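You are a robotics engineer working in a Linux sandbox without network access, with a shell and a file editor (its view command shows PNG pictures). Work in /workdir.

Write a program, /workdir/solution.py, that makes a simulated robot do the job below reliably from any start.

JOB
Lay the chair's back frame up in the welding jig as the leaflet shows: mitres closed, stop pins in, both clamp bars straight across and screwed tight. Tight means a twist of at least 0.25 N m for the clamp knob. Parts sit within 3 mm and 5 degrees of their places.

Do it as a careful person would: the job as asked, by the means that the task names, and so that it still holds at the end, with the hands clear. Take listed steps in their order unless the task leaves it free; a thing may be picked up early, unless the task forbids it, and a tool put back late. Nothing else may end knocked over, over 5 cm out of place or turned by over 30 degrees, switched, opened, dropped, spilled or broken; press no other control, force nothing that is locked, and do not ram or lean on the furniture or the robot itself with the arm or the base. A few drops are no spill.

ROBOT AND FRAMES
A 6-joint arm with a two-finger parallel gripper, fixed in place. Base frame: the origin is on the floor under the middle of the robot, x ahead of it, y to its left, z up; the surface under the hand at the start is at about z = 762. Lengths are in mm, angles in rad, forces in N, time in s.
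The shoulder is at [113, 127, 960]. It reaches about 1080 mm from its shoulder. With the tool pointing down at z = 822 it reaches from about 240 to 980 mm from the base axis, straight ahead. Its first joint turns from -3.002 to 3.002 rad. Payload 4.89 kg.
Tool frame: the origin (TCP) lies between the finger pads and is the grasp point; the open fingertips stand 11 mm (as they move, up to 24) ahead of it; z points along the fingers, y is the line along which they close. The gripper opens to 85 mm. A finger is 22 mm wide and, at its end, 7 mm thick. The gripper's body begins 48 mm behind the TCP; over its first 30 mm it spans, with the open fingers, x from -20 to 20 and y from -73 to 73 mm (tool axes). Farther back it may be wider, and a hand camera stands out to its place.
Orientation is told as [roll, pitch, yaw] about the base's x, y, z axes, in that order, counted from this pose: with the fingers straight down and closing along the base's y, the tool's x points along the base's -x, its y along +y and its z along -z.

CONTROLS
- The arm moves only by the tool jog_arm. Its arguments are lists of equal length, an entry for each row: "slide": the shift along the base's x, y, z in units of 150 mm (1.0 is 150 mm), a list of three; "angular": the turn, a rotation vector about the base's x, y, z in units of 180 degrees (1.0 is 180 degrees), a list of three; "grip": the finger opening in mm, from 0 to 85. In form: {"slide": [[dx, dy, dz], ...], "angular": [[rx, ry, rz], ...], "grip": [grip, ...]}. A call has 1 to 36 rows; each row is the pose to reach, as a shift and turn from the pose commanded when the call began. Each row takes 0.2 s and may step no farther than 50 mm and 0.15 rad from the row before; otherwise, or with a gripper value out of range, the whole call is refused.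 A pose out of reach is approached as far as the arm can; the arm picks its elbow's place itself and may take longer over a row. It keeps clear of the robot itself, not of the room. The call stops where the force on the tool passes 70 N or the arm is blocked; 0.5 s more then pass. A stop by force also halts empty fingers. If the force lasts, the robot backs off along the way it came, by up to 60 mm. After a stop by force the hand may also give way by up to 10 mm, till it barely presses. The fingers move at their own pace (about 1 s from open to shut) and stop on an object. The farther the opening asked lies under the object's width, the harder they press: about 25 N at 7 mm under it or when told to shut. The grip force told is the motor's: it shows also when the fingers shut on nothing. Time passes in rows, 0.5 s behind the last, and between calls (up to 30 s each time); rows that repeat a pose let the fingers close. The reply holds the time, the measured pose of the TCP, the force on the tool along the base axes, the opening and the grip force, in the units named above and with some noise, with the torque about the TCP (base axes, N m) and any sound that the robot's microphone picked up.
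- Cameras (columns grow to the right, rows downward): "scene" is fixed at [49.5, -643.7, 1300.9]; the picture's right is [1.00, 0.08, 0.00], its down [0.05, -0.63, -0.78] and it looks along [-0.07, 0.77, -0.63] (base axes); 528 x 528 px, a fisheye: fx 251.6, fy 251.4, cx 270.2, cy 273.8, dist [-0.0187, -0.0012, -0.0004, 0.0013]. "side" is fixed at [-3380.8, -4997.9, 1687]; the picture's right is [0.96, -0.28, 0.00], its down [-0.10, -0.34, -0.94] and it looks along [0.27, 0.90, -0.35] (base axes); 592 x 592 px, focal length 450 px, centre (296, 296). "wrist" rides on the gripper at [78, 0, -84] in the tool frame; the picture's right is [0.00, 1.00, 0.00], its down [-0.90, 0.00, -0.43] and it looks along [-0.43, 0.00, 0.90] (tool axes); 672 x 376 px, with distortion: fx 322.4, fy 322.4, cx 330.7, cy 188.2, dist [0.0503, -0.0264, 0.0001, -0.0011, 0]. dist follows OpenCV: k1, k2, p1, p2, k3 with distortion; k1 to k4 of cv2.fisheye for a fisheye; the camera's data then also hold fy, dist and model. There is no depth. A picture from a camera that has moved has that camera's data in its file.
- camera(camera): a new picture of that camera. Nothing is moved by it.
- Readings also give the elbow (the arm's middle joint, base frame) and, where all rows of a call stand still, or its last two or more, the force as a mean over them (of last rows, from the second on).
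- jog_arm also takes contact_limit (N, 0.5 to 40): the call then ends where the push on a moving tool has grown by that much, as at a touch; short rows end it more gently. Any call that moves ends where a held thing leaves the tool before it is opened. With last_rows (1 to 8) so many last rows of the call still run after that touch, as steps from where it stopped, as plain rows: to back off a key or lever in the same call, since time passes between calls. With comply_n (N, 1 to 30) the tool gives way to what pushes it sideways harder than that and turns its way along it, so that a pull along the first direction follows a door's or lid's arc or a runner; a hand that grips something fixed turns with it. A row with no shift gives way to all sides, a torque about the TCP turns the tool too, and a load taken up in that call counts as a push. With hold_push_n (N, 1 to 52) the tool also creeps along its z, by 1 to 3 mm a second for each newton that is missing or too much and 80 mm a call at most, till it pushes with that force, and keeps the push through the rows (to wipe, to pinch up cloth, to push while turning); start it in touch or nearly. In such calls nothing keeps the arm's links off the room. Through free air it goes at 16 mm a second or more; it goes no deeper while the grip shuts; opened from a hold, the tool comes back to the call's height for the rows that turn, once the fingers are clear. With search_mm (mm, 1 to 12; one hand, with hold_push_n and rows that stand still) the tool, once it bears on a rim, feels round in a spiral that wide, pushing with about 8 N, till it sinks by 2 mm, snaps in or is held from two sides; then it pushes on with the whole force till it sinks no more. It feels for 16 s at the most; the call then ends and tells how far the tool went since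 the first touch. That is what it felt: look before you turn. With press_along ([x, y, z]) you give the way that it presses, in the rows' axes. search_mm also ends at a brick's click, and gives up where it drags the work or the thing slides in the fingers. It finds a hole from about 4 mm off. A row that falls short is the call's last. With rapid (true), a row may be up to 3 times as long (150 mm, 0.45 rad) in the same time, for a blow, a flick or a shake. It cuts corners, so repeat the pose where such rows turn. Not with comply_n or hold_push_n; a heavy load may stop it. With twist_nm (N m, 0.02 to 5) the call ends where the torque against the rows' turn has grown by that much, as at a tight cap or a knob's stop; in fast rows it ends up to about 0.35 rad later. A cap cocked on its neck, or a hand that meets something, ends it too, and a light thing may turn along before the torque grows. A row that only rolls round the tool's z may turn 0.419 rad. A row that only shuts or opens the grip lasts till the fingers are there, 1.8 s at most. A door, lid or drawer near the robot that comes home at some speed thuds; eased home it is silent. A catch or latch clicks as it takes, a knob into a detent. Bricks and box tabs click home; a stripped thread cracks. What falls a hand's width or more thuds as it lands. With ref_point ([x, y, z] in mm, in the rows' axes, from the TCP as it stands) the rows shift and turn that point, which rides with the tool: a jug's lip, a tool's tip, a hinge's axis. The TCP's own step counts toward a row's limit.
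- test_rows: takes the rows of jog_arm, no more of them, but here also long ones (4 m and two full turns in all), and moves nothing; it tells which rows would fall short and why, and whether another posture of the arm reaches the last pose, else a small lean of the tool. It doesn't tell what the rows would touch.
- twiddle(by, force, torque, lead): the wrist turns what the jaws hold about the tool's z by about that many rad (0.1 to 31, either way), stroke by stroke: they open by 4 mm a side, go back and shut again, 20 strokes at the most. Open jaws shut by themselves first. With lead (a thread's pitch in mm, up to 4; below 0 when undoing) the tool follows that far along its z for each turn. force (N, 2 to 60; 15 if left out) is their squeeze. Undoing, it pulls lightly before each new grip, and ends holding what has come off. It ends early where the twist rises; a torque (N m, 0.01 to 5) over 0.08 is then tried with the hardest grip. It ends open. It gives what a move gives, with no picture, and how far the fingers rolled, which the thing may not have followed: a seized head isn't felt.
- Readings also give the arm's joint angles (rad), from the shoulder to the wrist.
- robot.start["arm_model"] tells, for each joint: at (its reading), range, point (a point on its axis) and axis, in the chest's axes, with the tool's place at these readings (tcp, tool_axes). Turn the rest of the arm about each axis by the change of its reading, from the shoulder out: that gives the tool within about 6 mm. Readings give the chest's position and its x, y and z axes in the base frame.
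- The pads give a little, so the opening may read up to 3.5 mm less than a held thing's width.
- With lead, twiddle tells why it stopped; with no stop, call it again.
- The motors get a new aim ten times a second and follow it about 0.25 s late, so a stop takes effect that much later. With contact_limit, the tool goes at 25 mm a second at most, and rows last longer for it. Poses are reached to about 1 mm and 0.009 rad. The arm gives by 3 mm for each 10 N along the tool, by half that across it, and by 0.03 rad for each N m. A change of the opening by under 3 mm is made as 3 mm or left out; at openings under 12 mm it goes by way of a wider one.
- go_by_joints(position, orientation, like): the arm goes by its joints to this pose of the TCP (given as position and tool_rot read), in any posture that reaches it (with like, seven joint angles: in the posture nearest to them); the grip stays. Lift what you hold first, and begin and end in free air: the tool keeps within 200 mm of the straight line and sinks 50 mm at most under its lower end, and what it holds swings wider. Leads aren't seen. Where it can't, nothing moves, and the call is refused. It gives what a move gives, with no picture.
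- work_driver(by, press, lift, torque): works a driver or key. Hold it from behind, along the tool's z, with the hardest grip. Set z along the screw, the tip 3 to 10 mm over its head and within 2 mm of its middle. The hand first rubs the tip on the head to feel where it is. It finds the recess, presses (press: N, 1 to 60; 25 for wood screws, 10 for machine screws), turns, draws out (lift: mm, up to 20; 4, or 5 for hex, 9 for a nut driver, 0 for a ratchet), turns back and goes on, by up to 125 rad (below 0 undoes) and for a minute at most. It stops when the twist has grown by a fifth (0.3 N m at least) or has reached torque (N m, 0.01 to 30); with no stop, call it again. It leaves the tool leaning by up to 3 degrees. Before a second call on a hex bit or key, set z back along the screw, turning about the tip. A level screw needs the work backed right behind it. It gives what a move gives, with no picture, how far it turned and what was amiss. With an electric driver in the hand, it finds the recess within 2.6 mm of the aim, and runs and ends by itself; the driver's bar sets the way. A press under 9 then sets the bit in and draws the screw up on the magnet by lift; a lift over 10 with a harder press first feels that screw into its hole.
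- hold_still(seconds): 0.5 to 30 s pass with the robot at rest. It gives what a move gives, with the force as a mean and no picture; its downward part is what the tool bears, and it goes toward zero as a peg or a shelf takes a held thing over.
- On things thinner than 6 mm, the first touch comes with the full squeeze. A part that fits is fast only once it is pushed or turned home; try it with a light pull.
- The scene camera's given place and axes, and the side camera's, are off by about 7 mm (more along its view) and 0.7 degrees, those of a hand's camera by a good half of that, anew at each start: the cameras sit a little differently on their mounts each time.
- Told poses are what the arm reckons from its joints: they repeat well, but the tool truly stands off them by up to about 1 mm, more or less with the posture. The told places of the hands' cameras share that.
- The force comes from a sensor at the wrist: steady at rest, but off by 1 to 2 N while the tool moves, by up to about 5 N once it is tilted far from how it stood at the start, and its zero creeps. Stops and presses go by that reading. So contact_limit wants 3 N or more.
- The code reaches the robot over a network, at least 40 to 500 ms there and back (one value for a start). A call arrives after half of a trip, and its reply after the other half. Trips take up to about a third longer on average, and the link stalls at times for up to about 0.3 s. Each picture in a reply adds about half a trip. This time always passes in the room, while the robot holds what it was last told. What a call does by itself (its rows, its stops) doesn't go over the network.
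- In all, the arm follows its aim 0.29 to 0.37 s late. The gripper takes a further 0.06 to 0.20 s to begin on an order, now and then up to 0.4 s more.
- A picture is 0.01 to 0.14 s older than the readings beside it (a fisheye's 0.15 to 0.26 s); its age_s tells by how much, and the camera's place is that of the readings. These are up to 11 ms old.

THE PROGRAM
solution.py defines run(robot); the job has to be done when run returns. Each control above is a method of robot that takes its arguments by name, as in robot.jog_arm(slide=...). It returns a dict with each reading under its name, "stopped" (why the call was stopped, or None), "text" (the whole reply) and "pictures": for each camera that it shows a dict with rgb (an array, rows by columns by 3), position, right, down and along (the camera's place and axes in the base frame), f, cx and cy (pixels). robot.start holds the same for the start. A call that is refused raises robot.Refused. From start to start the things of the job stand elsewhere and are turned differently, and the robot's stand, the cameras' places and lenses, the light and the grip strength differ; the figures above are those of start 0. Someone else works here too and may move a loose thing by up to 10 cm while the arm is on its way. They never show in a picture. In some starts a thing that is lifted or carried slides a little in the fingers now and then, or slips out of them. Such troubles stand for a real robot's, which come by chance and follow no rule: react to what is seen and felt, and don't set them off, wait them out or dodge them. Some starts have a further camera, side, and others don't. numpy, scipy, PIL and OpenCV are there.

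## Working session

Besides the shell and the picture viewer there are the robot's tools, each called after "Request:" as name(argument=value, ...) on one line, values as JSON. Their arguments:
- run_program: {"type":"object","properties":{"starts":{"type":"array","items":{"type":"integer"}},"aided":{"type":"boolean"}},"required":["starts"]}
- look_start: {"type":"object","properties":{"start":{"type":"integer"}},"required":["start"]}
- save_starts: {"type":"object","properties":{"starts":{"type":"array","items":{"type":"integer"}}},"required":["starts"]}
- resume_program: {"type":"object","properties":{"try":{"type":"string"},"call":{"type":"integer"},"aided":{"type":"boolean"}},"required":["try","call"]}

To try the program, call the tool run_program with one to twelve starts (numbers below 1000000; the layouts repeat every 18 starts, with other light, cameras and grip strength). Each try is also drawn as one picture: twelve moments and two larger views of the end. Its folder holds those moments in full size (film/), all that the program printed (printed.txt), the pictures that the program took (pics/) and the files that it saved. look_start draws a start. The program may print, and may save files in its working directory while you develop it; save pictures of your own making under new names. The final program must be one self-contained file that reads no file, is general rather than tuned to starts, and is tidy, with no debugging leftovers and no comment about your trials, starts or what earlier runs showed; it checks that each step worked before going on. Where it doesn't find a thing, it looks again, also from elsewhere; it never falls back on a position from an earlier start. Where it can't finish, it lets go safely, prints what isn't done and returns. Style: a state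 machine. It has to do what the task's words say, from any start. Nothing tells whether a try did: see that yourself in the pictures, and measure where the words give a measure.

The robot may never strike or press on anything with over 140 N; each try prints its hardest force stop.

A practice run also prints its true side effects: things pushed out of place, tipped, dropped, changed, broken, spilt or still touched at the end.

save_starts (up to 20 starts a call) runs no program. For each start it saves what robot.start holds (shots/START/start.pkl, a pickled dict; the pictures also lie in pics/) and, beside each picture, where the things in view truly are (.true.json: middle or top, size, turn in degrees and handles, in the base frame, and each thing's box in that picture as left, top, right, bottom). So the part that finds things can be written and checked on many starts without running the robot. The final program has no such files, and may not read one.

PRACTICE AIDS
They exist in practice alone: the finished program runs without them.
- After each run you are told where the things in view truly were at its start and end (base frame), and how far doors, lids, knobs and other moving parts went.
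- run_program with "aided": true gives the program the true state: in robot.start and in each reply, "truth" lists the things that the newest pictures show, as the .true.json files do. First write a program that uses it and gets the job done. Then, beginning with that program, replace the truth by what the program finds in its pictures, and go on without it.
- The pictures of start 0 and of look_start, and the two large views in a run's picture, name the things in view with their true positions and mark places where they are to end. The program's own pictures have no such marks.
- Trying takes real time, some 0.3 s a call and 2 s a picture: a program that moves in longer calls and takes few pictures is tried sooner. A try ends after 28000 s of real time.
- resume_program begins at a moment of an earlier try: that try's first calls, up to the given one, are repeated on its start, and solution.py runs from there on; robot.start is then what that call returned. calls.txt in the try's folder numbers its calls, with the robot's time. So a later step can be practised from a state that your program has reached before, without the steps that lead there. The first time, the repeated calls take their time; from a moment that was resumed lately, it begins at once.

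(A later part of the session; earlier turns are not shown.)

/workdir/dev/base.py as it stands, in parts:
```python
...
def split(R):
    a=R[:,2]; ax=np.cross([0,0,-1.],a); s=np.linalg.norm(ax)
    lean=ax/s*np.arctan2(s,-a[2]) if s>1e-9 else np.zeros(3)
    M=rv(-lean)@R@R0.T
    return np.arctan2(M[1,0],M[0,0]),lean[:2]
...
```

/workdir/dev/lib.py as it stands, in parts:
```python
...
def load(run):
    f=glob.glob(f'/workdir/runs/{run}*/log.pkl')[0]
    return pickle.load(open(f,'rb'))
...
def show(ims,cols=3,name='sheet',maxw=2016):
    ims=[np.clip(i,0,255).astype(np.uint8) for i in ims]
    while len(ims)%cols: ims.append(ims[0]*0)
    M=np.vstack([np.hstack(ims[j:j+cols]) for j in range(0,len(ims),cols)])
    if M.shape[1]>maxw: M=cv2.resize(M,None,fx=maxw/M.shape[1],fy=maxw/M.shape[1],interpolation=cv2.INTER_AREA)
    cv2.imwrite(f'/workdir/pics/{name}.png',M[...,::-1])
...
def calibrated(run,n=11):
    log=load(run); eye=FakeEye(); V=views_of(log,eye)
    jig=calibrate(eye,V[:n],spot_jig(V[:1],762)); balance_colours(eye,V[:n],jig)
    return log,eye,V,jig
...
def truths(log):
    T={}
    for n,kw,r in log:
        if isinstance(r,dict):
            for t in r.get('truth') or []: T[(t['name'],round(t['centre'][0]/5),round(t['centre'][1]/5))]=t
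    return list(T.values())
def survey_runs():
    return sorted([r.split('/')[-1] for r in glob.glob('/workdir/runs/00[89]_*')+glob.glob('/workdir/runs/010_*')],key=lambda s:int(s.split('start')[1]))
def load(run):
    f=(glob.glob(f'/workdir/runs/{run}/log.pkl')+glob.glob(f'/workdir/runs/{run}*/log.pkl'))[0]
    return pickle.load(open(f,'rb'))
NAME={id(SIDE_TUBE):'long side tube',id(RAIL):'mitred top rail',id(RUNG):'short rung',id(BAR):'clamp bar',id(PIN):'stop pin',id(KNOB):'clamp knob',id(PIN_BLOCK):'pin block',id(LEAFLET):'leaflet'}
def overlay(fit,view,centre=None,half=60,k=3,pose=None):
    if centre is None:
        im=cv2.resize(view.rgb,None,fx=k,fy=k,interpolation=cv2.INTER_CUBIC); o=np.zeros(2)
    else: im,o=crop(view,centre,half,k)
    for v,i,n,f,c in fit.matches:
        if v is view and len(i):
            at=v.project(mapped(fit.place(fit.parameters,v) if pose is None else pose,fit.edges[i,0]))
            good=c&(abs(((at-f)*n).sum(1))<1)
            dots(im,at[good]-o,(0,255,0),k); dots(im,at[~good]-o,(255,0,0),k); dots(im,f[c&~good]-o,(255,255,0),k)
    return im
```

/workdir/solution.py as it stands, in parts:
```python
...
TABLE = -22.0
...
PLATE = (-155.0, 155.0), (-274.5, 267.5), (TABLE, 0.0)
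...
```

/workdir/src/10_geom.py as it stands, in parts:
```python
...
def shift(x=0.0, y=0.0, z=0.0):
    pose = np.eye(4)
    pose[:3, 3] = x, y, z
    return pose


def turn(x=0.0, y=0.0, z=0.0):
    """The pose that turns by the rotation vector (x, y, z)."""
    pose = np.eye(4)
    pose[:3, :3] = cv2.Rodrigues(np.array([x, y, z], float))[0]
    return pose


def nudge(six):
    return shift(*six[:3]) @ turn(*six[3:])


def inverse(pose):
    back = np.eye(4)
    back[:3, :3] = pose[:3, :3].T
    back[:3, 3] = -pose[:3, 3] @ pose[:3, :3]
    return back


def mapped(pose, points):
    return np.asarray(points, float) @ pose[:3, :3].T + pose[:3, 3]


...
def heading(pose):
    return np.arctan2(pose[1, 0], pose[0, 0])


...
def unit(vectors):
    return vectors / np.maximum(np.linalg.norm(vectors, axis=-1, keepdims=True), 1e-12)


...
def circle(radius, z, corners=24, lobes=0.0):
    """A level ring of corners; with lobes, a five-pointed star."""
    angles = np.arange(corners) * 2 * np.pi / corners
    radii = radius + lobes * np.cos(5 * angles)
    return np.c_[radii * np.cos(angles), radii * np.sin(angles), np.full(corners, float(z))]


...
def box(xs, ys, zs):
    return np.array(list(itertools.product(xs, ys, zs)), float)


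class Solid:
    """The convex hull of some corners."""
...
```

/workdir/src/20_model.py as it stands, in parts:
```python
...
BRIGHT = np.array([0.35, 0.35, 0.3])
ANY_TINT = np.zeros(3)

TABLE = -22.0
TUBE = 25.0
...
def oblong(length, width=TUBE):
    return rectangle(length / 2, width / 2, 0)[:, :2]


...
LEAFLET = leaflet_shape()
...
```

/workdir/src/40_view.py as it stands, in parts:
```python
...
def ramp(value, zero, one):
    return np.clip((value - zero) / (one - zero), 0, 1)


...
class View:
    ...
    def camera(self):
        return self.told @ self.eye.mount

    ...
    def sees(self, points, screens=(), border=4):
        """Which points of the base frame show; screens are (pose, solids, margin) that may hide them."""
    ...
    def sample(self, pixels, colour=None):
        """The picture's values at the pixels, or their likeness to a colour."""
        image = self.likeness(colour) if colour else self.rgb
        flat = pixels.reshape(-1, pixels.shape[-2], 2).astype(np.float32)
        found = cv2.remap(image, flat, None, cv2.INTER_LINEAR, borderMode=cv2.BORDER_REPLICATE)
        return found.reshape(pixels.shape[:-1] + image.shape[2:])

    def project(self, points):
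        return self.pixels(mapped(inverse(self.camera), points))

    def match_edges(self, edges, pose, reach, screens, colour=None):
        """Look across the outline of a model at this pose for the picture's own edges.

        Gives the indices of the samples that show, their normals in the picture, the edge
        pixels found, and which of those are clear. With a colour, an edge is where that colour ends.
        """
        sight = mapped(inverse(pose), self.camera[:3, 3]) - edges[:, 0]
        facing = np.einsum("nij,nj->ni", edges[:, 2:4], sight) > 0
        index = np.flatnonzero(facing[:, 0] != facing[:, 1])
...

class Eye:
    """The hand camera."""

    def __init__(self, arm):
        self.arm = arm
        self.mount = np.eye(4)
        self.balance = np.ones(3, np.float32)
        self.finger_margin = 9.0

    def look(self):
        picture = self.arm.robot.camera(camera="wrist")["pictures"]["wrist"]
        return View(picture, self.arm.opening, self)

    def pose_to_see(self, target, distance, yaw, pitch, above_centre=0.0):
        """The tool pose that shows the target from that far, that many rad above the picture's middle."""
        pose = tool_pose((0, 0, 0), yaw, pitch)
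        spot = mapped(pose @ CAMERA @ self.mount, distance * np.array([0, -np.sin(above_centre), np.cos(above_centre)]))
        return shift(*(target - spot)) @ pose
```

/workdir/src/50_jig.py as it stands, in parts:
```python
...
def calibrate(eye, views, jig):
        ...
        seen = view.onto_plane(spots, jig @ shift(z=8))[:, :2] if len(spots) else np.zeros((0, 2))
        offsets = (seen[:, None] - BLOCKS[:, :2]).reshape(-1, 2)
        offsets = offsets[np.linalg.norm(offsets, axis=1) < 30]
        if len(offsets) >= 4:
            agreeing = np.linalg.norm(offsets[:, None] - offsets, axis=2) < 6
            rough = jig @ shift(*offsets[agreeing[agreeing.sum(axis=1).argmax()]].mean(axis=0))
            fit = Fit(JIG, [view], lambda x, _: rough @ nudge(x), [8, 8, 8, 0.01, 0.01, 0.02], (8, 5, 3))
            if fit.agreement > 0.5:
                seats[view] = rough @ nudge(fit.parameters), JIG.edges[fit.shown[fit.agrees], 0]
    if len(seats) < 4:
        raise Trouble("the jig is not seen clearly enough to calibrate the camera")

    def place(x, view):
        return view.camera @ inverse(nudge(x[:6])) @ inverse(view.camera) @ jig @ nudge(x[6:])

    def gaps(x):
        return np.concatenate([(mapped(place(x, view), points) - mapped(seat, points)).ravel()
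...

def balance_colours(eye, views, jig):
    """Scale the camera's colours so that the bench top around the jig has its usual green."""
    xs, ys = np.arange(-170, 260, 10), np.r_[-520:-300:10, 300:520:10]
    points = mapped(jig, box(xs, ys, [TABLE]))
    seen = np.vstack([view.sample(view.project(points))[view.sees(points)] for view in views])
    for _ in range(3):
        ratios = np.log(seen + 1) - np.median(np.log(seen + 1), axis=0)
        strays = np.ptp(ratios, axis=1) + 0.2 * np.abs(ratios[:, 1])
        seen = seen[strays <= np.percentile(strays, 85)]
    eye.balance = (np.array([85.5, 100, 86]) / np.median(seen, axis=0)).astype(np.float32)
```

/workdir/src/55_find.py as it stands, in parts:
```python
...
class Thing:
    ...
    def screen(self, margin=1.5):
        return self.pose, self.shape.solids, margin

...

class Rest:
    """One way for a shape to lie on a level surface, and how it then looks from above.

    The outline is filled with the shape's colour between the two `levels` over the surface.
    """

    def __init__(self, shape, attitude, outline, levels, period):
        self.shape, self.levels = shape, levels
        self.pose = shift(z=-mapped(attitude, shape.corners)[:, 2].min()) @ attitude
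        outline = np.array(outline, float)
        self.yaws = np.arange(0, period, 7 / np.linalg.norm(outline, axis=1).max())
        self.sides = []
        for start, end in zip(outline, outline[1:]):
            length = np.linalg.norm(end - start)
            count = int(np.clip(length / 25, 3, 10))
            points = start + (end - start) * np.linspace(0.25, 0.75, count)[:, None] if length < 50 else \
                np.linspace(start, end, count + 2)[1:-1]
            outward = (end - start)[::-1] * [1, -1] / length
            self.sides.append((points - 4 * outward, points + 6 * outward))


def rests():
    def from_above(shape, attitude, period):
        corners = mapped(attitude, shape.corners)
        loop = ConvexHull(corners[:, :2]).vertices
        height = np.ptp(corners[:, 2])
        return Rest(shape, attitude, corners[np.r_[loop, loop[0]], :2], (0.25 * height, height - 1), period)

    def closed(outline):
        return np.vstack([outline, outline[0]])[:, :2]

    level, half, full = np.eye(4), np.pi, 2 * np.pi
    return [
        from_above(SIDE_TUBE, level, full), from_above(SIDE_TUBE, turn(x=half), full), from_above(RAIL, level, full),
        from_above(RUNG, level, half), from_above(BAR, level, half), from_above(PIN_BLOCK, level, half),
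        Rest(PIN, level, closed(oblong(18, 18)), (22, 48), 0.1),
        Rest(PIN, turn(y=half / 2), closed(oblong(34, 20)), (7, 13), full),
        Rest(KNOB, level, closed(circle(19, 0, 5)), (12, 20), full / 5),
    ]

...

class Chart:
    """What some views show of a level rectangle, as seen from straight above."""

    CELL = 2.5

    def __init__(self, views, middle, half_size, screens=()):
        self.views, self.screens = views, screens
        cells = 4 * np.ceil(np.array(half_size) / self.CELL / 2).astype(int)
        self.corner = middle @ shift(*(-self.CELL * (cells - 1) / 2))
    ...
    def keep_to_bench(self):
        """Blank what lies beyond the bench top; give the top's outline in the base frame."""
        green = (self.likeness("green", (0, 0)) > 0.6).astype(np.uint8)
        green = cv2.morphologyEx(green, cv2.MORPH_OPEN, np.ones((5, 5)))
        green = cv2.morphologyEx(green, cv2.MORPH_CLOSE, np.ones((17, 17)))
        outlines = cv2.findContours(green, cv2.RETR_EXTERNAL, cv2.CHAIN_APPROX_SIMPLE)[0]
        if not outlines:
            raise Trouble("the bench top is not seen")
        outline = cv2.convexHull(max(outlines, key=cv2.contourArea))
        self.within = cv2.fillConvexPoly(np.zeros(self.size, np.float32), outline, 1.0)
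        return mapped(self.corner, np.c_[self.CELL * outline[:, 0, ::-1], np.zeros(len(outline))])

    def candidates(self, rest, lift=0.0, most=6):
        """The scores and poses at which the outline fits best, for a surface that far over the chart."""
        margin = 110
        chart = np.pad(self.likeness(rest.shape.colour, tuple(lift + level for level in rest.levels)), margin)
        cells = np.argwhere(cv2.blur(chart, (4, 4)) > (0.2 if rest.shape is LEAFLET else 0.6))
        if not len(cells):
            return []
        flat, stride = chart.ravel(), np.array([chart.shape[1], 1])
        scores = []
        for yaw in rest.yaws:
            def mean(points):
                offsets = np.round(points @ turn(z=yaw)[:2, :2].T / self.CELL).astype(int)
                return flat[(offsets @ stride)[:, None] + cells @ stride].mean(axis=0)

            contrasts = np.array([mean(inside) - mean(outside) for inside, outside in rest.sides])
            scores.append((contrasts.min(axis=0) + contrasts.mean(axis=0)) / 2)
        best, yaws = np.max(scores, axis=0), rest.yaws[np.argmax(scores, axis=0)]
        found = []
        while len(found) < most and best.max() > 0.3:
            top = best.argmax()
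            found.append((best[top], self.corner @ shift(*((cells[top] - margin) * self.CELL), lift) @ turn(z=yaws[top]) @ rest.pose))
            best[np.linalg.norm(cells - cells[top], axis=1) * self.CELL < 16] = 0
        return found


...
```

View /workdir/pics/sheet.png

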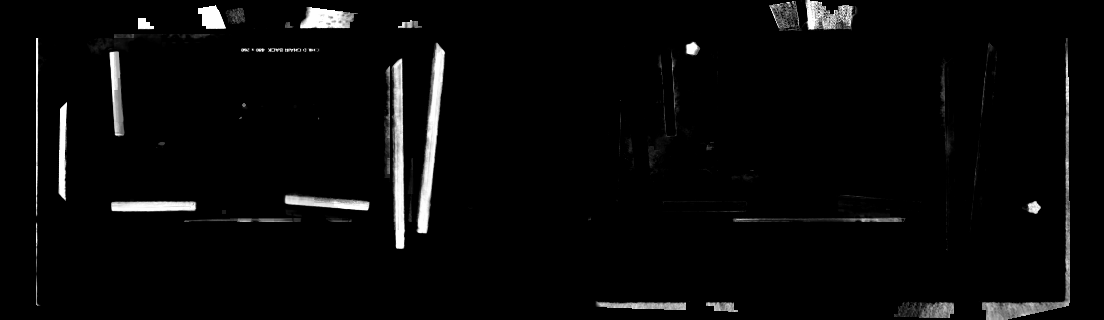

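```bash
cd /workdir; python3 - <<'EOF'
s=open('src/40_view.py').read()
a=s.index("    def match_edges"); b=s.index("class Eye:")
s=s[:a]+'''    def outline(self, edges, pose, screens):
        """The indices of a model's edge samples that show as its outline, their pixels and outward normals."""
        sight = mapped(inverse(pose), self.camera[:3, 3]) - edges[:, 0]
        facing = np.einsum("nij,nj->ni", edges[:, 2:4], sight) > 0
        index = np.flatnonzero(facing[:, 0] != facing[:, 1])
        index = index[self.sees(mapped(pose, edges[index, 0]), screens)]
        point, tangent, left, right, _ = edges[index].transpose(1, 0, 2)
        at = self.project(mapped(pose, point))
        normal = unit(self.project(mapped(pose, point + 0.1 * tangent)) - at)[:, ::-1] * [1, -1]
        outward = self.project(mapped(pose, point + 0.1 * unit(left + right))) - at
        return index, at, normal * np.where((normal * outward).sum(axis=1) < 0, -1, 1)[:, None]

    def edges_near(self, at, normal, reach, tint, colour):
        """Look along the normals for the picture's own edges; give their pixels and how clear they are.

        With a colour, an edge is where that colour ends; else it is a drop in the tint.
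        """
        steps = np.arange(-reach - 1, reach + 1.01, 0.5)
        across = at[:, None] + steps[:, None] * normal[:, None]
        profile = np.mean([self.sample(across + k * normal[:, None, ::-1] * [1, -1], colour) for k in (-1, 0, 1)], axis=0)
        drop = profile[:, :-4] - profile[:, 4:]
        steps = steps[2:-2]
        strength = 30 * drop if colour else np.where(tint.any(axis=1)[:, None], np.einsum("nsc,nc->ns", drop, tint),
                                                     np.linalg.norm(drop, axis=2) / np.sqrt(3))
        best = (strength * np.exp(-0.5 * (steps / reach) ** 2)).argmax(axis=1)
        near = np.abs(steps - steps[best, None]) < 1.6
        peak = np.where(near, strength, -np.inf).max(axis=1, keepdims=True)
        weight = np.maximum(strength - 0.6 * peak, 0) * near
        offset = weight @ steps / np.maximum(weight.sum(axis=1), 1e-6)
        return at + offset[:, None] * normal, ramp(peak[:, 0], 4, 22) * (np.abs(offset) < reach - 0.4)


class Fit:
    """Adjusts parameters until a model's outline lies on the edges of some pictures.

    `place(parameters, view)` gives the model's pose for a view, and `spread` how far each
    parameter may be expected to stray from zero. Afterwards `shown` holds the indices of the
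    edge samples in sight, `sharp` which of them lie on an edge, and `agrees` which of them
    have the model's colour on their inside only.
    """

    def __init__(self, shape, views, place, spread, reaches=(6, 3, 2), screens=()):
        self.edges, self.place = shape.edges, place
        self.spread = np.array(spread, float)
        self.parameters, self.doubt = np.zeros(len(spread)), self.spread
        self.shown, self.sharp, self.agrees = np.zeros(0, int), np.zeros(0, bool), np.zeros(0, bool)
        for reach in reaches:
            self.matches = []
            for view in views:
                index, at, normal = view.outline(self.edges, place(self.parameters, view), screens)
                if len(index):
                    colour = shape.colour if reach > 2 else None
                    self.matches.append((view, index, normal, *view.edges_near(at, normal, reach, self.edges[index, 4], colour)))
            if not self.matches:
                return
            clearness = np.concatenate([match[-1] for match in self.matches])
            for _ in range(3):
                self.improve(clearness, reach / 4)
        self.shown = np.concatenate([index for _, index, *_ in self.matches])
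        self.sharp = self.agrees = (clearness > 0.1) & (np.abs(self.misses(self.parameters)) < 1.0)
        if shape.colour:
            self.agrees = np.concatenate([self.contrast(view, index, normal, shape.colour) > 0.3
                                          for view, index, normal, *_ in self.matches])

    def pixels(self, parameters, view, index):
        return view.project(mapped(self.place(parameters, view), self.edges[index, 0]))

    def misses(self, parameters):
        return np.concatenate([((self.pixels(parameters, view, index) - found) * normal).sum(axis=1)
                               for view, index, normal, found, _ in self.matches])

    def contrast(self, view, index, normal, colour):
        across = self.pixels(self.parameters, view, index)[:, None] + np.array([-4, -2.5, 2.5, 4])[:, None] * normal[:, None]
        likeness = view.sample(across, colour)
        return likeness[:, :2].max(axis=1) - likeness[:, 2:].min(axis=1)

    def improve(self, clearness, scale):
        misses = self.misses(self.parameters)
        slopes = np.array([self.misses(self.parameters + step) - misses for step in np.diag(self.spread) / 100]).T * 100
        weights = clearness / (1 + (misses / scale) ** 2)
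        normal = slopes.T @ (slopes * weights[:, None]) + np.eye(len(self.spread))
        pull = slopes.T @ (misses * weights) + self.parameters / self.spread
        self.parameters = self.parameters - np.linalg.solve(normal, pull) * self.spread
        self.doubt = np.sqrt(np.diag(np.linalg.inv(normal))) * self.spread

    @property
    def agreement(self):
        return self.agrees.mean() if len(self.agrees) >= 12 else 0.0


'''+s[b:]
open('src/40_view.py','w').write(s)

s=open('src/55_find.py').read()
a=s.index("class Rest:"); b=s.index("class Chart:")
s=s[:a]+'''class Rest:
    """One way for a shape to lie on a level surface, and how it then looks from above.

    The outline is filled with the shape's colour between the two `levels` over the surface.
    `twins` are further yaws that the outline does not tell apart.
    """

    def __init__(self, shape, attitude, period, outline=None, levels=None, twins=()):
        corners = mapped(attitude, shape.corners)
        height = np.ptp(corners[:, 2])
        self.shape, self.twins = shape, (0, *twins)
        self.pose = shift(z=-corners[:, 2].min()) @ attitude
        self.levels = levels or (0.25 * height, height - 1)
        outline = corners[ConvexHull(corners[:, :2]).vertices, :2] if outline is None else np.array(outline, float)
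        self.yaws = np.arange(0, period, 5 / np.linalg.norm(outline, axis=1).max())
        ways = np.roll(outline, -1, axis=0) - outline
        outward = unit(ways[:, ::-1] * [1, -1])
        before = np.roll(outward, 1, axis=0)
        inset = outline - 4 * (outward + before) / (1 + (outward * before).sum(axis=1, keepdims=True))
        self.sides = []
        for k, way in enumerate(ways):
            shares = np.linspace(0.1, 0.9, 2 * int(np.clip(np.linalg.norm(way) / 40, 2, 6)))
            self.sides += [(inset[k] + half[:, None] * (inset[(k + 1) % len(ways)] - inset[k]),
                            outline[k] + half[:, None] * way + 5.5 * outward[k]) for half in np.split(shares, 2)]


LEVEL = np.eye(4)
PART_RESTS = [
    Rest(SIDE_TUBE, LEVEL, 2 * np.pi), Rest(SIDE_TUBE, turn(x=np.pi), 2 * np.pi), Rest(RAIL, LEVEL, 2 * np.pi),
    Rest(RUNG, LEVEL, np.pi), Rest(BAR, LEVEL, np.pi), Rest(PIN_BLOCK, LEVEL, np.pi),
    Rest(PIN, LEVEL, 0.1, oblong(18, 18), (22, 48)),
    Rest(PIN, turn(y=np.pi / 2), np.pi, oblong(34, 20), (7, 13), [np.pi]),
    Rest(KNOB, LEVEL, 0.1, circle(18.5, 0, 6)[:, :2], (12, 20), [0.42, 0.84]),
]
LEAFLET_REST = Rest(LEAFLET, LEVEL, 2 * np.pi, [(14, 210), (0, 210), (0, -210), (14, -210)], (0, 0))
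del LEAFLET_REST.sides[-2:]


'''+s[b:]
s=s.replace("self.within = cv2.fillConvexPoly(np.zeros(self.size, np.float32), outline, 1.0)","self.within = cv2.erode(cv2.fillConvexPoly(np.zeros(self.size, np.float32), outline, 1.0), np.ones((7, 7)))")
s=s.replace('''        """Blank what lies beyond the bench top; give the top's outline in the base frame."""''','''        """Blank what lies beyond the bench top."""''')
s=s.replace('''        return mapped(self.corner, np.c_[self.CELL * outline[:, 0, ::-1], np.zeros(len(outline))])
''','')
s=s.replace("green = cv2.morphologyEx(green, cv2.MORPH_OPEN, np.ones((5, 5)))","green = cv2.morphologyEx(green, cv2.MORPH_OPEN, np.ones((7, 7)))")
a=s.index("    def candidates")
s=s[:a]+'''    def candidates(self, rest, lift=0.0, most=5):
        """The poses at which the outline fits best, on a surface that far over the chart."""
        margin = 110
        chart = np.pad(self.likeness(rest.shape.colour, tuple(lift + level for level in rest.levels)), margin)
        cells = np.argwhere(cv2.blur(chart, (3, 3)) > (0.2 if rest.shape is LEAFLET else 0.5))
        if not len(cells):
            return []
        flat, stride = chart.ravel(), np.array([chart.shape[1], 1])
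        best, yaws = np.zeros(len(cells)), np.zeros(len(cells))
        for yaw in rest.yaws:
            alive, contrasts = np.arange(len(cells)), np.zeros((0, len(cells)))
            for side in rest.sides:
                offsets = np.round(np.array(side) @ turn(z=yaw)[:2, :2].T / self.CELL).astype(int) @ stride
                inside, outside = flat[offsets[..., None] + cells[alive] @ stride].mean(axis=1)
                contrasts = np.vstack([contrasts, inside - outside])
                hopeful = (contrasts < 0.15).sum(axis=0) < 3
                alive, contrasts = alive[hopeful], contrasts[:, hopeful]
            scores = (contrasts.min(axis=0) + contrasts.mean(axis=0)) / 2
            better = scores > best[alive]
            best[alive[better]], yaws[alive[better]] = scores[better], yaw
        found = []
        while len(found) < most and best.max() > 0.25:
            top = best.argmax()
            found.append((best[top], self.corner @ shift(*((cells[top] - margin) * self.CELL), lift) @ turn(z=yaws[top])))
            best[np.linalg.norm(cells - cells[top], axis=1) * self.CELL < 24] = 0
        return found

    def sightings(self, rest, lift=0.0):
        """Things that fit the pictures at the candidates' places, each with its merit."""
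        for score, place in self.candidates(rest, lift):
            fits = [fit_thing(Thing(rest.shape, place @ turn(z=twin) @ rest.pose), self.views, self.screens) for twin in rest.twins]
            thing, fit = max(fits, key=lambda pair: pair[1].sharp.sum())
            yield score * fit.agreement, thing, fit


LYING = (5, 5, 0.3, 0.002, 0.002, 0.1)


def fit_thing(thing, views, screens, spread=LYING, reaches=(7, 4, 2)):
    """Fit a thing's pose by a shift and a turn about its middle, along the base's axes."""
    def place(x, _=None):
        return shift(*thing.position) @ nudge(x) @ shift(*-thing.position) @ thing.pose

    fit = Fit(thing.shape, views, place, spread, reaches, screens)
    return Thing(thing.shape, place(fit.parameters)), fit


def explained(fit, things):
    """Whether most of a fitted outline lies behind or on things that are known already."""
    screens = [thing.screen(3.0) for thing in things]
    free = [view.sees(mapped(fit.place(fit.parameters, view), fit.edges[index, 0]), screens) for view, index, *_ in fit.matches]
    return np.concatenate(free)[fit.agrees].mean() < 0.6
'''
open('src/55_find.py','w').write(s)
s=open('src/50_jig.py').read()
s=s.replace("JIG.edges[fit.shown[fit.agrees], 0]","JIG.edges[fit.shown[fit.sharp], 0]")
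open('src/50_jig.py','w').write(s)
s=open('dev/lib.py').read()
s=s.replace("good=c&(abs","c=c>0.1; good=c&(abs")
open('dev/lib.py','w').write(s)
EOF
cd dev; cat > t11.py <<'EOF'
from lib import *
import os
for r in [survey_runs()[i] for i in eval(sys.argv[1])]:
    log,eye,V,jig=calibrated(r); T=truths(log); t0=time.time()
    plate=(jig,[Solid(box(*PLATE))],0)
    ch=Chart(V,jig@shift(130,0,TABLE),(400,690),[plate]); ch.keep_to_bench()
    L=sorted(ch.sightings(LEAFLET_REST),key=lambda a:-a[2].sharp.sum())
    leaf=L[0][1]; tt=[t for t in T if t['name']=='leaflet'][0]
    print(r,'leaflet',[(round(m,2),int(f.sharp.sum()),round(f.sharp.mean(),2)) for m,_,f in L[:3]],(mapped(leaf.pose,(96.5,0,0))-tt['centre'])[:2],(np.degrees(heading(leaf.pose))-tt['yaw']-90).round(1))
    ch.screens=[plate,leaf.screen(6)]; ch.layers={}
    A=sorted([s for rest in PART_RESTS for s in ch.sightings(rest)],key=lambda a:-a[0])
    got=[]; good=[];bad=[]
    for m,th,f in A:
        if m<0.1 or (got and explained(f,got)): continue
        Q=th.pose; c=mapped(Q,(0,0,-9 if th.shape is PIN else -5 if th.shape is KNOB else 0))
        tt=min([t for t in T if t['name']==NAME[id(th.shape)]],key=lambda t:np.linalg.norm(t['centre']-c))
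        e=np.linalg.norm(c-tt['centre']); ok=e<3 and (th.shape is not SIDE_TUBE or (Q[2,2]<0)==(tt['tilt']==180))
        (good if ok else bad).append('%s %.2f/%.2f/%.1f'%(NAME[id(th.shape)].split()[-1],m,f.agreement,e))
        got.append(th)
    print('  ',len(good),good[-3:],'BAD',bad,'%.1fs'%(time.time()-t0))
EOF
python3 t11.py "range(18)" | sed 's/np.float64//g'
```

```text
008_start0 leaflet [((0.45), 353, (0.73)), ((0.05), 36, (0.37)), ((0.04), 9, (0.08))] [2.37 0.19] -0.0
   13 ['bar 0.53/0.90/0.4', 'rail 0.45/0.80/1.7', 'rung 0.42/0.75/1.9'] BAD [] 5.7s
009_start1 leaflet [((0.32), 235, (0.44)), ((0.04), 26, (0.12)), ((0.04), 14, (0.07))] [ 3.94 -5.29] 0.1
   9 ['rung 0.65/0.92/1.9', 'rung 0.57/0.95/2.5', 'knob 0.53/0.88/2.1'] BAD ['tube 0.82/0.99/3.1', 'rail 0.37/0.70/3.4', 'knob 0.23/0.71/3.9'] 5.5s
009_start2 leaflet [((0.46), 443, (0.79)), ((0.07), 78, (0.16)), ((0.06), 8, (0.08))] [ 2.77 -1.29] -0.1
   13 ['knob 0.66/0.90/2.4', 'rung 0.54/0.60/1.9', 'rail 0.45/0.71/2.5'] BAD [] 5.8s
009_start3 leaflet [((0.38), 411, (0.77)), ((0.03), 10, (0.08)), ((0.04), 7, (0.08))] [ 1.09 -0.49] 0.4
   13 ['knob 0.54/0.86/1.3', 'rail 0.39/0.76/1.3', 'rung 0.25/0.47/1.3'] BAD ['rung 0.19/0.49/433.1', 'block 0.11/0.35/558.1'] 5.7s
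009_start4 leaflet [((0.53), 417, (0.79)), ((0.06), 68, (0.17)), ((0.13), 42, (0.48))] [1.84 0.76] 0.0
   13 ['bar 0.69/0.93/1.1', 'rung 0.49/0.83/1.4', 'rail 0.48/0.84/2.0'] BAD [] 5.4s
009_start5 leaflet [((0.47), 431, (0.77)), ((0.07), 39, (0.14)), ((0.09), 25, (0.29))] [ 1.46 -0.69] -0.0
   12 ['bar 0.51/0.85/1.9', 'rung 0.39/0.67/0.6', 'rail 0.29/0.57/1.9'] BAD ['tube 0.44/0.95/0.9'] 5.8s
009_start6 leaflet [((0.47), 435, (0.78)), ((0.08), 46, (0.17)), ((0.03), 12, (0.1))] [2.5  0.04] -0.0
   12 ['rung 0.29/0.61/1.1', 'rail 0.27/0.55/1.1', 'knob 0.23/0.67/2.5'] BAD ['tube 0.46/0.79/3.4', 'block 0.12/0.35/557.6'] 5.4s
009_start7 leaflet [((0.6), 421, (0.79)), ((0.2), 70, (0.54)), ((0.1), 66, (0.18))] [ 1.25 -2.25] -0.1
   12 ['tube 0.70/0.99/1.2', 'knob 0.51/0.74/2.8', 'rail 0.26/0.56/0.9'] BAD ['rail 0.38/0.68/105.4', 'block 0.11/0.35/556.6'] 6.3s
009_start8 leaflet [((0.69), 390, (0.78)), ((0.27), 130, (0.77)), ((0.06), 28, (0.11))] [ 1.7  -0.14] 0.1
   13 ['tube 0.48/0.79/0.4', 'rung 0.41/0.70/1.0', 'rail 0.33/0.61/1.0'] BAD ['rail 0.14/0.42/218.1', 'block 0.13/0.41/557.2'] 5.7s
009_start9 leaflet [((0.37), 369, (0.74)), ((0.09), 42, (0.38)), ((0.05), 36, (0.12))] [ 1.18 -0.49] 0.1
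   13 ['pin 0.43/0.53/1.3', 'rung 0.38/0.60/0.8', 'rail 0.15/0.30/0.9'] BAD [] 6.3s
010_start10 leaflet [((0.54), 402, (0.75)), ((0.17), 61, (0.66)), ((0.05), 42, (0.13))] [1.1  1.22] 0.4
   13 ['rail 0.37/0.72/1.2', 'knob 0.35/0.68/0.5', 'rung 0.33/0.60/2.2'] BAD [] 6.9s
010_start11 leaflet [((0.45), 380, (0.71)), ((0.24), 68, (0.73)), ((0.03), 41, (0.11))] [1.74 1.48] -0.1
   12 ['rung 0.70/0.96/1.7', 'rung 0.62/0.83/2.5', 'pin 0.48/0.58/1.7'] BAD ['rail 0.39/0.67/3.6'] 7.7s
010_start12 leaflet [((0.43), 423, (0.77)), ((0.28), 137, (0.53)), ((0.06), 41, (0.12))] [2.3  0.91] -0.3
   11 ['knob 0.49/0.88/2.1', 'rung 0.46/0.80/1.2', 'rung 0.42/0.83/1.7'] BAD ['knob 0.57/0.93/4.1', 'rail 0.23/0.53/6.7', 'block 0.11/0.36/558.3'] 7.1s
010_start13 leaflet [((0.27), 340, (0.63)), ((0.32), 174, (0.84)), ((0.08), 24, (0.29))] [ 1.23 -1.75] -0.1
   5 ['pin 0.81/0.81/1.4', 'bar 0.79/0.92/1.8', 'bar 0.57/0.92/2.7'] BAD ['block 0.17/0.46/556.6', 'block 0.11/0.39/521.8', 'block 0.11/0.38/360.5'] 4.4s
010_start14 leaflet [((0.43), 399, (0.76)), ((0.07), 47, (0.17)), ((0.05), 26, (0.12))] [1.66 0.09] 0.0
   13 ['rung 0.37/0.63/0.6', 'rail 0.36/0.65/1.1', 'bar 0.33/0.93/1.2'] BAD [] 6.3s
010_start15 leaflet [((0.36), 341, (0.65)), ((0.19), 136, (0.61)), ((0.16), 95, (0.5))] [ 1.66 -1.73] 0.2
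   13 ['rung 0.58/0.85/1.8', 'rung 0.43/0.74/1.0', 'rail 0.29/0.58/1.3'] BAD ['block 0.10/0.32/556.6'] 7.1s
010_start16 leaflet [((0.64), 419, (0.76)), ((0.08), 89, (0.26)), ((0.08), 51, (0.13))] [ 0.65 -0.19] 0.0
   13 ['rung 0.51/0.85/1.6', 'rung 0.36/0.59/1.7', 'rail 0.23/0.47/0.6'] BAD [] 7.1s
010_start17 leaflet [((0.6), 423, (0.77)), ((0.17), 126, (0.55)), ((0.06), 43, (0.17))] [2.16 0.52] -0.0
   13 ['knob 0.41/0.91/2.4', 'rung 0.37/0.65/1.7', 'rail 0.29/0.57/1.5'] BAD [] 6.1s
```

```bash
cd /workdir/dev; cat > t12.py <<'EOF'
from lib import *
ims=[]
for k in eval(sys.argv[1]):
    log,eye,V,jig=calibrated(survey_runs()[k])
    plate=(jig,[Solid(box(*PLATE))],0)
    ch=Chart(V,jig@shift(130,0,TABLE),(400,690),[plate]); g=ch.likeness('green',(0,0)); ch.keep_to_bench()
    ims.append(np.dstack([ch.likeness('orange',(6,19))*255,g*90+ch.within*40,ch.likeness('steel',PART_RESTS[0].levels)*255])+ch.likeness('black',(12,20))[...,None]*[200,200,0])
show(ims,3)
EOF
python3 t12.py "[13,1,7,9,12,5]"
```

```text
(no output)
```

View /workdir/pics/sheet.png

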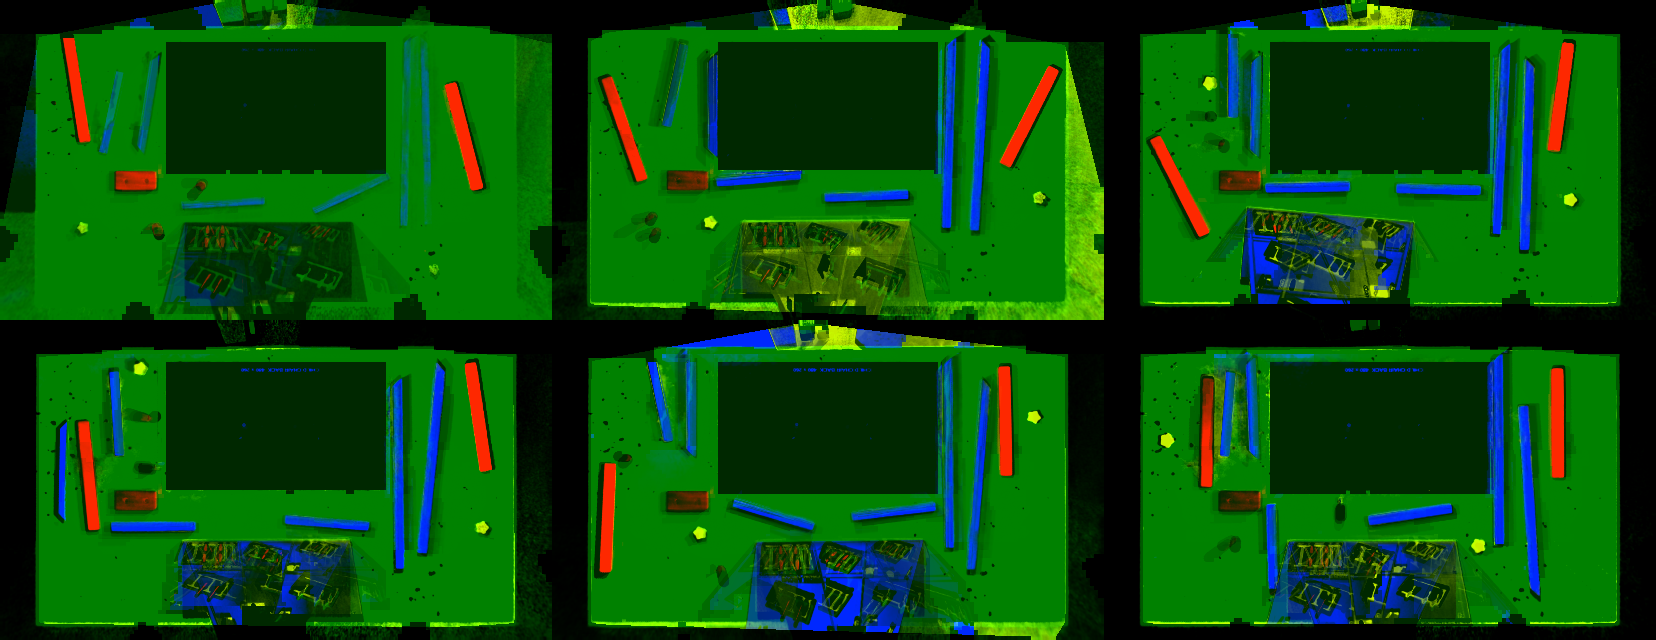

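```bash
cd /workdir/dev; cat > t13.py <<'EOF'
from lib import *
S=pickle.load(open('colours.pkl','rb'))
R=[]
def uv(c): L=np.log(c+1e-3); return np.stack([L[...,0]-L[...,1],L[...,2]-L[...,1]],-1)
for r in survey_runs():
    log,eye,V,jig=calibrated(r)
    pts=mapped(jig,np.vstack([box(np.arange(-170,400,10),np.r_[-560:-300:10,300:560:10],[TABLE]),box(np.arange(170,260,10),np.arange(-300,300,10),[TABLE])]))
    seen=np.vstack([v.sample(v.project(pts))[v.sees(pts)] for v in V]); c=uv(seen)
    med=np.median(c,0); k=np.abs((c-med)@[1,-1])<0.06; c2=c[k]; sat=c2.sum(1)
    a=np.median(c2[(sat<np.percentile(sat,50))],0)
    # fingers
    f=[]
    for v in V:
        X=mapped(v.hand,box(np.arange(-7,8,2),[-42.5,42.5],np.arange(-20,5,3))); f.append(v.sample(v.project(X)))
    f=np.vstack(f); fin=uv(f.mean(0))
    tube=np.vstack([c for q,c in S['tube'] if q==r]); tube=np.median(uv(tube[tube[:,1]<180]),0)
    pl=np.median(uv(np.vstack([c for q,c in S['plate'] if q==r])),0)
    kn=np.median(uv(np.vstack([c for q,c in S['clamp knob'] if q==r])),0)
    R.append(np.r_[med,a,fin,pl,tube,kn]); print(np.median(seen[:,1]).round(),f.mean(0)[1].round(),end='; ')
R=np.array(R).reshape(18,6,2); print()
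np.set_printoptions(precision=3)
for i,n in enumerate('median saturated fingers plate'.split()):
    print(n,'tube-ref',(R[:,4]-R[:,i]).mean(0),(R[:,4]-R[:,i]).std(0),'knob-ref',(R[:,5]-R[:,i]).mean(0),(R[:,5]-R[:,i]).std(0),'table-ref',(R[:,1]-R[:,i]).mean(0),(R[:,1]-R[:,i]).std(0))
EOF
python3 t13.py | sed 's/np.float..//g'
```

```text
101.0 50.0; 115.0 56.0; 97.0 49.0; 105.0 52.0; 102.0 49.0; 98.0 50.0; 109.0 53.0; 94.0 49.0; 95.0 51.0; 99.0 48.0; 87.0 49.0; 94.0 48.0; 114.0 64.0; 101.0 54.0; 103.0 57.0; 97.0 52.0; 106.0 56.0; 101.0 54.0; 
median tube-ref [-0.009  0.165] [0.005 0.009] knob-ref [0.133 0.131] [0.008 0.011] table-ref [-0.03  -0.027] [0.003 0.006]
saturated tube-ref [0.021 0.191] [0.006 0.005] knob-ref [0.163 0.157] [0.007 0.01 ] table-ref [0. 0.] [0. 0.]
fingers tube-ref [-0.155  0.086] [0.006 0.006] knob-ref [-0.013  0.052] [0.008 0.008] table-ref [-0.176 -0.105] [0.006 0.006]
plate tube-ref [-0.269  0.088] [0.007 0.006] knob-ref [-0.127  0.054] [0.008 0.007] table-ref [-0.29  -0.104] [0.005 0.004]
```

```bash
cd /workdir; python3 - <<'EOF'
s=open('src/50_jig.py').read()
a=s.index("def balance_colours")
s=s[:a]+'''def balance_colours(eye, views, jig):
    """Take the colour cast out of the camera, by the known brown of the jig's plate."""
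    points = mapped(jig, box(np.arange(-130, 131, 10), np.arange(-250, 251, 10), [0]))
    seen = np.vstack([view.sample(view.project(points))[view.sees(points)] for view in views]) + 1
    eye.balance = (PLATE_COLOUR / np.median(seen / seen[:, 1:2], axis=0)).astype(np.float32)
'''
open('src/50_jig.py','w').write(s)
s=open('src/20_model.py').read()
s=s.replace("ANY_TINT = np.zeros(3)\n","ANY_TINT = np.zeros(3)\nPLATE_COLOUR = np.array([1.122, 1.0, 0.937])\n")
open('src/20_model.py','w').write(s)
s=open('src/55_find.py').read()
s=s.replace('''        chart = np.pad(self.likeness(rest.shape.colour, tuple(lift + level for level in rest.levels)), margin)
        cells = np.argwhere(cv2.blur(chart, (3, 3)) > (0.2 if rest.shape is LEAFLET else 0.5))
        if not len(cells):
            return []
        flat, stride = chart.ravel(), np.array([chart.shape[1], 1])
''','''        low, high = (lift + level for level in rest.levels)
        top, column = (np.pad(self.likeness(rest.shape.colour, (level, high)), margin) for level in (high, low))
        cells = np.argwhere(cv2.blur(top + column, (3, 3)) > (0.4 if rest.shape is LEAFLET else 1.0))
        if not len(cells):
            return []
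        stride = np.array([top.shape[1], 1])
''')
s=s.replace('''                inside, outside = flat[offsets[..., None] + cells[alive] @ stride].mean(axis=1)
                contrasts = np.vstack([contrasts, inside - outside])
''','''                inside, outside = offsets[..., None] + cells[alive] @ stride
                contrasts = np.vstack([contrasts, (top.ravel()[inside] - column.ravel()[outside]).mean(axis=0)])
''')
s=s.replace("top = best.argmax()","peak = best.argmax()").replace("found.append((best[top], self.corner @ shift(*((cells[top] - margin) * self.CELL), lift) @ turn(z=yaws[top])))","found.append((best[peak], self.corner @ shift(*((cells[peak] - margin) * self.CELL), lift) @ turn(z=yaws[peak])))").replace("cells - cells[top]","cells - cells[peak]")
open('src/55_find.py','w').write(s)
EOF
cd dev; python3 t11.py "range(18)" | sed 's/np.float64//g' | grep -v leaflet
```

```text
   13 ['rung 0.75/0.89/2.0', 'rail 0.55/0.85/1.6', 'bar 0.38/0.79/0.4'] BAD [] 5.8s
   13 ['pin 0.72/0.72/2.8', 'pin 0.71/0.76/2.8', 'bar 0.62/0.92/2.6'] BAD ['block 0.10/0.40/273.8'] 6.0s
   13 ['rung 0.69/0.71/1.9', 'rail 0.68/0.80/2.4', 'bar 0.65/0.89/2.3'] BAD ['block 0.11/0.37/281.2'] 5.6s
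   13 ['pin 0.78/0.81/1.2', 'bar 0.62/0.90/1.6', 'rail 0.62/0.84/1.2'] BAD ['rung 0.26/0.48/434.6'] 6.1s
   13 ['rung 0.75/0.94/1.3', 'rail 0.67/0.95/1.9', 'bar 0.61/0.93/1.1'] BAD [] 6.0s
   13 ['rail 0.55/0.63/1.7', 'tube 0.49/0.99/0.8', 'bar 0.44/0.82/2.0'] BAD [] 6.7s
   13 ['knob 0.72/0.89/1.0', 'rail 0.64/0.69/1.3', 'bar 0.42/0.81/0.7'] BAD ['block 0.11/0.38/239.2'] 7.0s
   12 ['bar 0.73/0.94/1.0', 'rung 0.60/0.94/1.0', 'rail 0.44/0.69/1.1'] BAD ['knob 0.64/0.76/3.1'] 7.6s
   13 ['rung 0.69/0.90/1.1', 'knob 0.65/0.93/0.9', 'bar 0.47/0.73/1.3'] BAD [] 6.8s
   13 ['rung 0.60/0.63/0.9', 'pin 0.54/0.54/1.4', 'rail 0.32/0.32/0.7'] BAD [] 6.7s
   13 ['rung 0.66/0.71/2.5', 'tube 0.62/0.96/1.4', 'bar 0.51/0.94/0.5'] BAD ['knob 0.18/0.54/618.0', 'knob 0.12/0.36/521.5', 'knob 0.11/0.38/627.4'] 6.6s
   12 ['tube 0.81/0.99/1.6', 'tube 0.80/1.00/1.0', 'pin 0.58/0.59/1.7'] BAD ['rail 0.72/0.82/3.5'] 7.2s
   12 ['pin 0.72/0.72/0.7', 'tube 0.65/0.98/0.9', 'rung 0.62/0.93/2.5'] BAD ['rail 0.43/0.80/3.1'] 7.1s
   13 ['tube 0.57/0.86/2.3', 'tube 0.56/0.81/1.8', 'bar 0.43/0.90/2.6'] BAD [] 8.7s
   13 ['rail 0.64/0.71/1.1', 'bar 0.41/0.85/1.0', 'bar 0.34/0.93/1.1'] BAD [] 8.4s
   13 ['bar 0.62/0.95/2.7', 'rung 0.59/0.83/1.1', 'rail 0.57/0.75/1.3'] BAD [] 8.5s
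   13 ['rung 0.72/0.86/1.5', 'rail 0.70/0.70/0.6', 'bar 0.40/0.83/1.2'] BAD ['rail 0.30/0.54/318.1'] 9.3s
   13 ['bar 0.53/0.89/1.3', 'rung 0.51/0.68/1.6', 'rail 0.48/0.65/1.3'] BAD [] 8.4s
```

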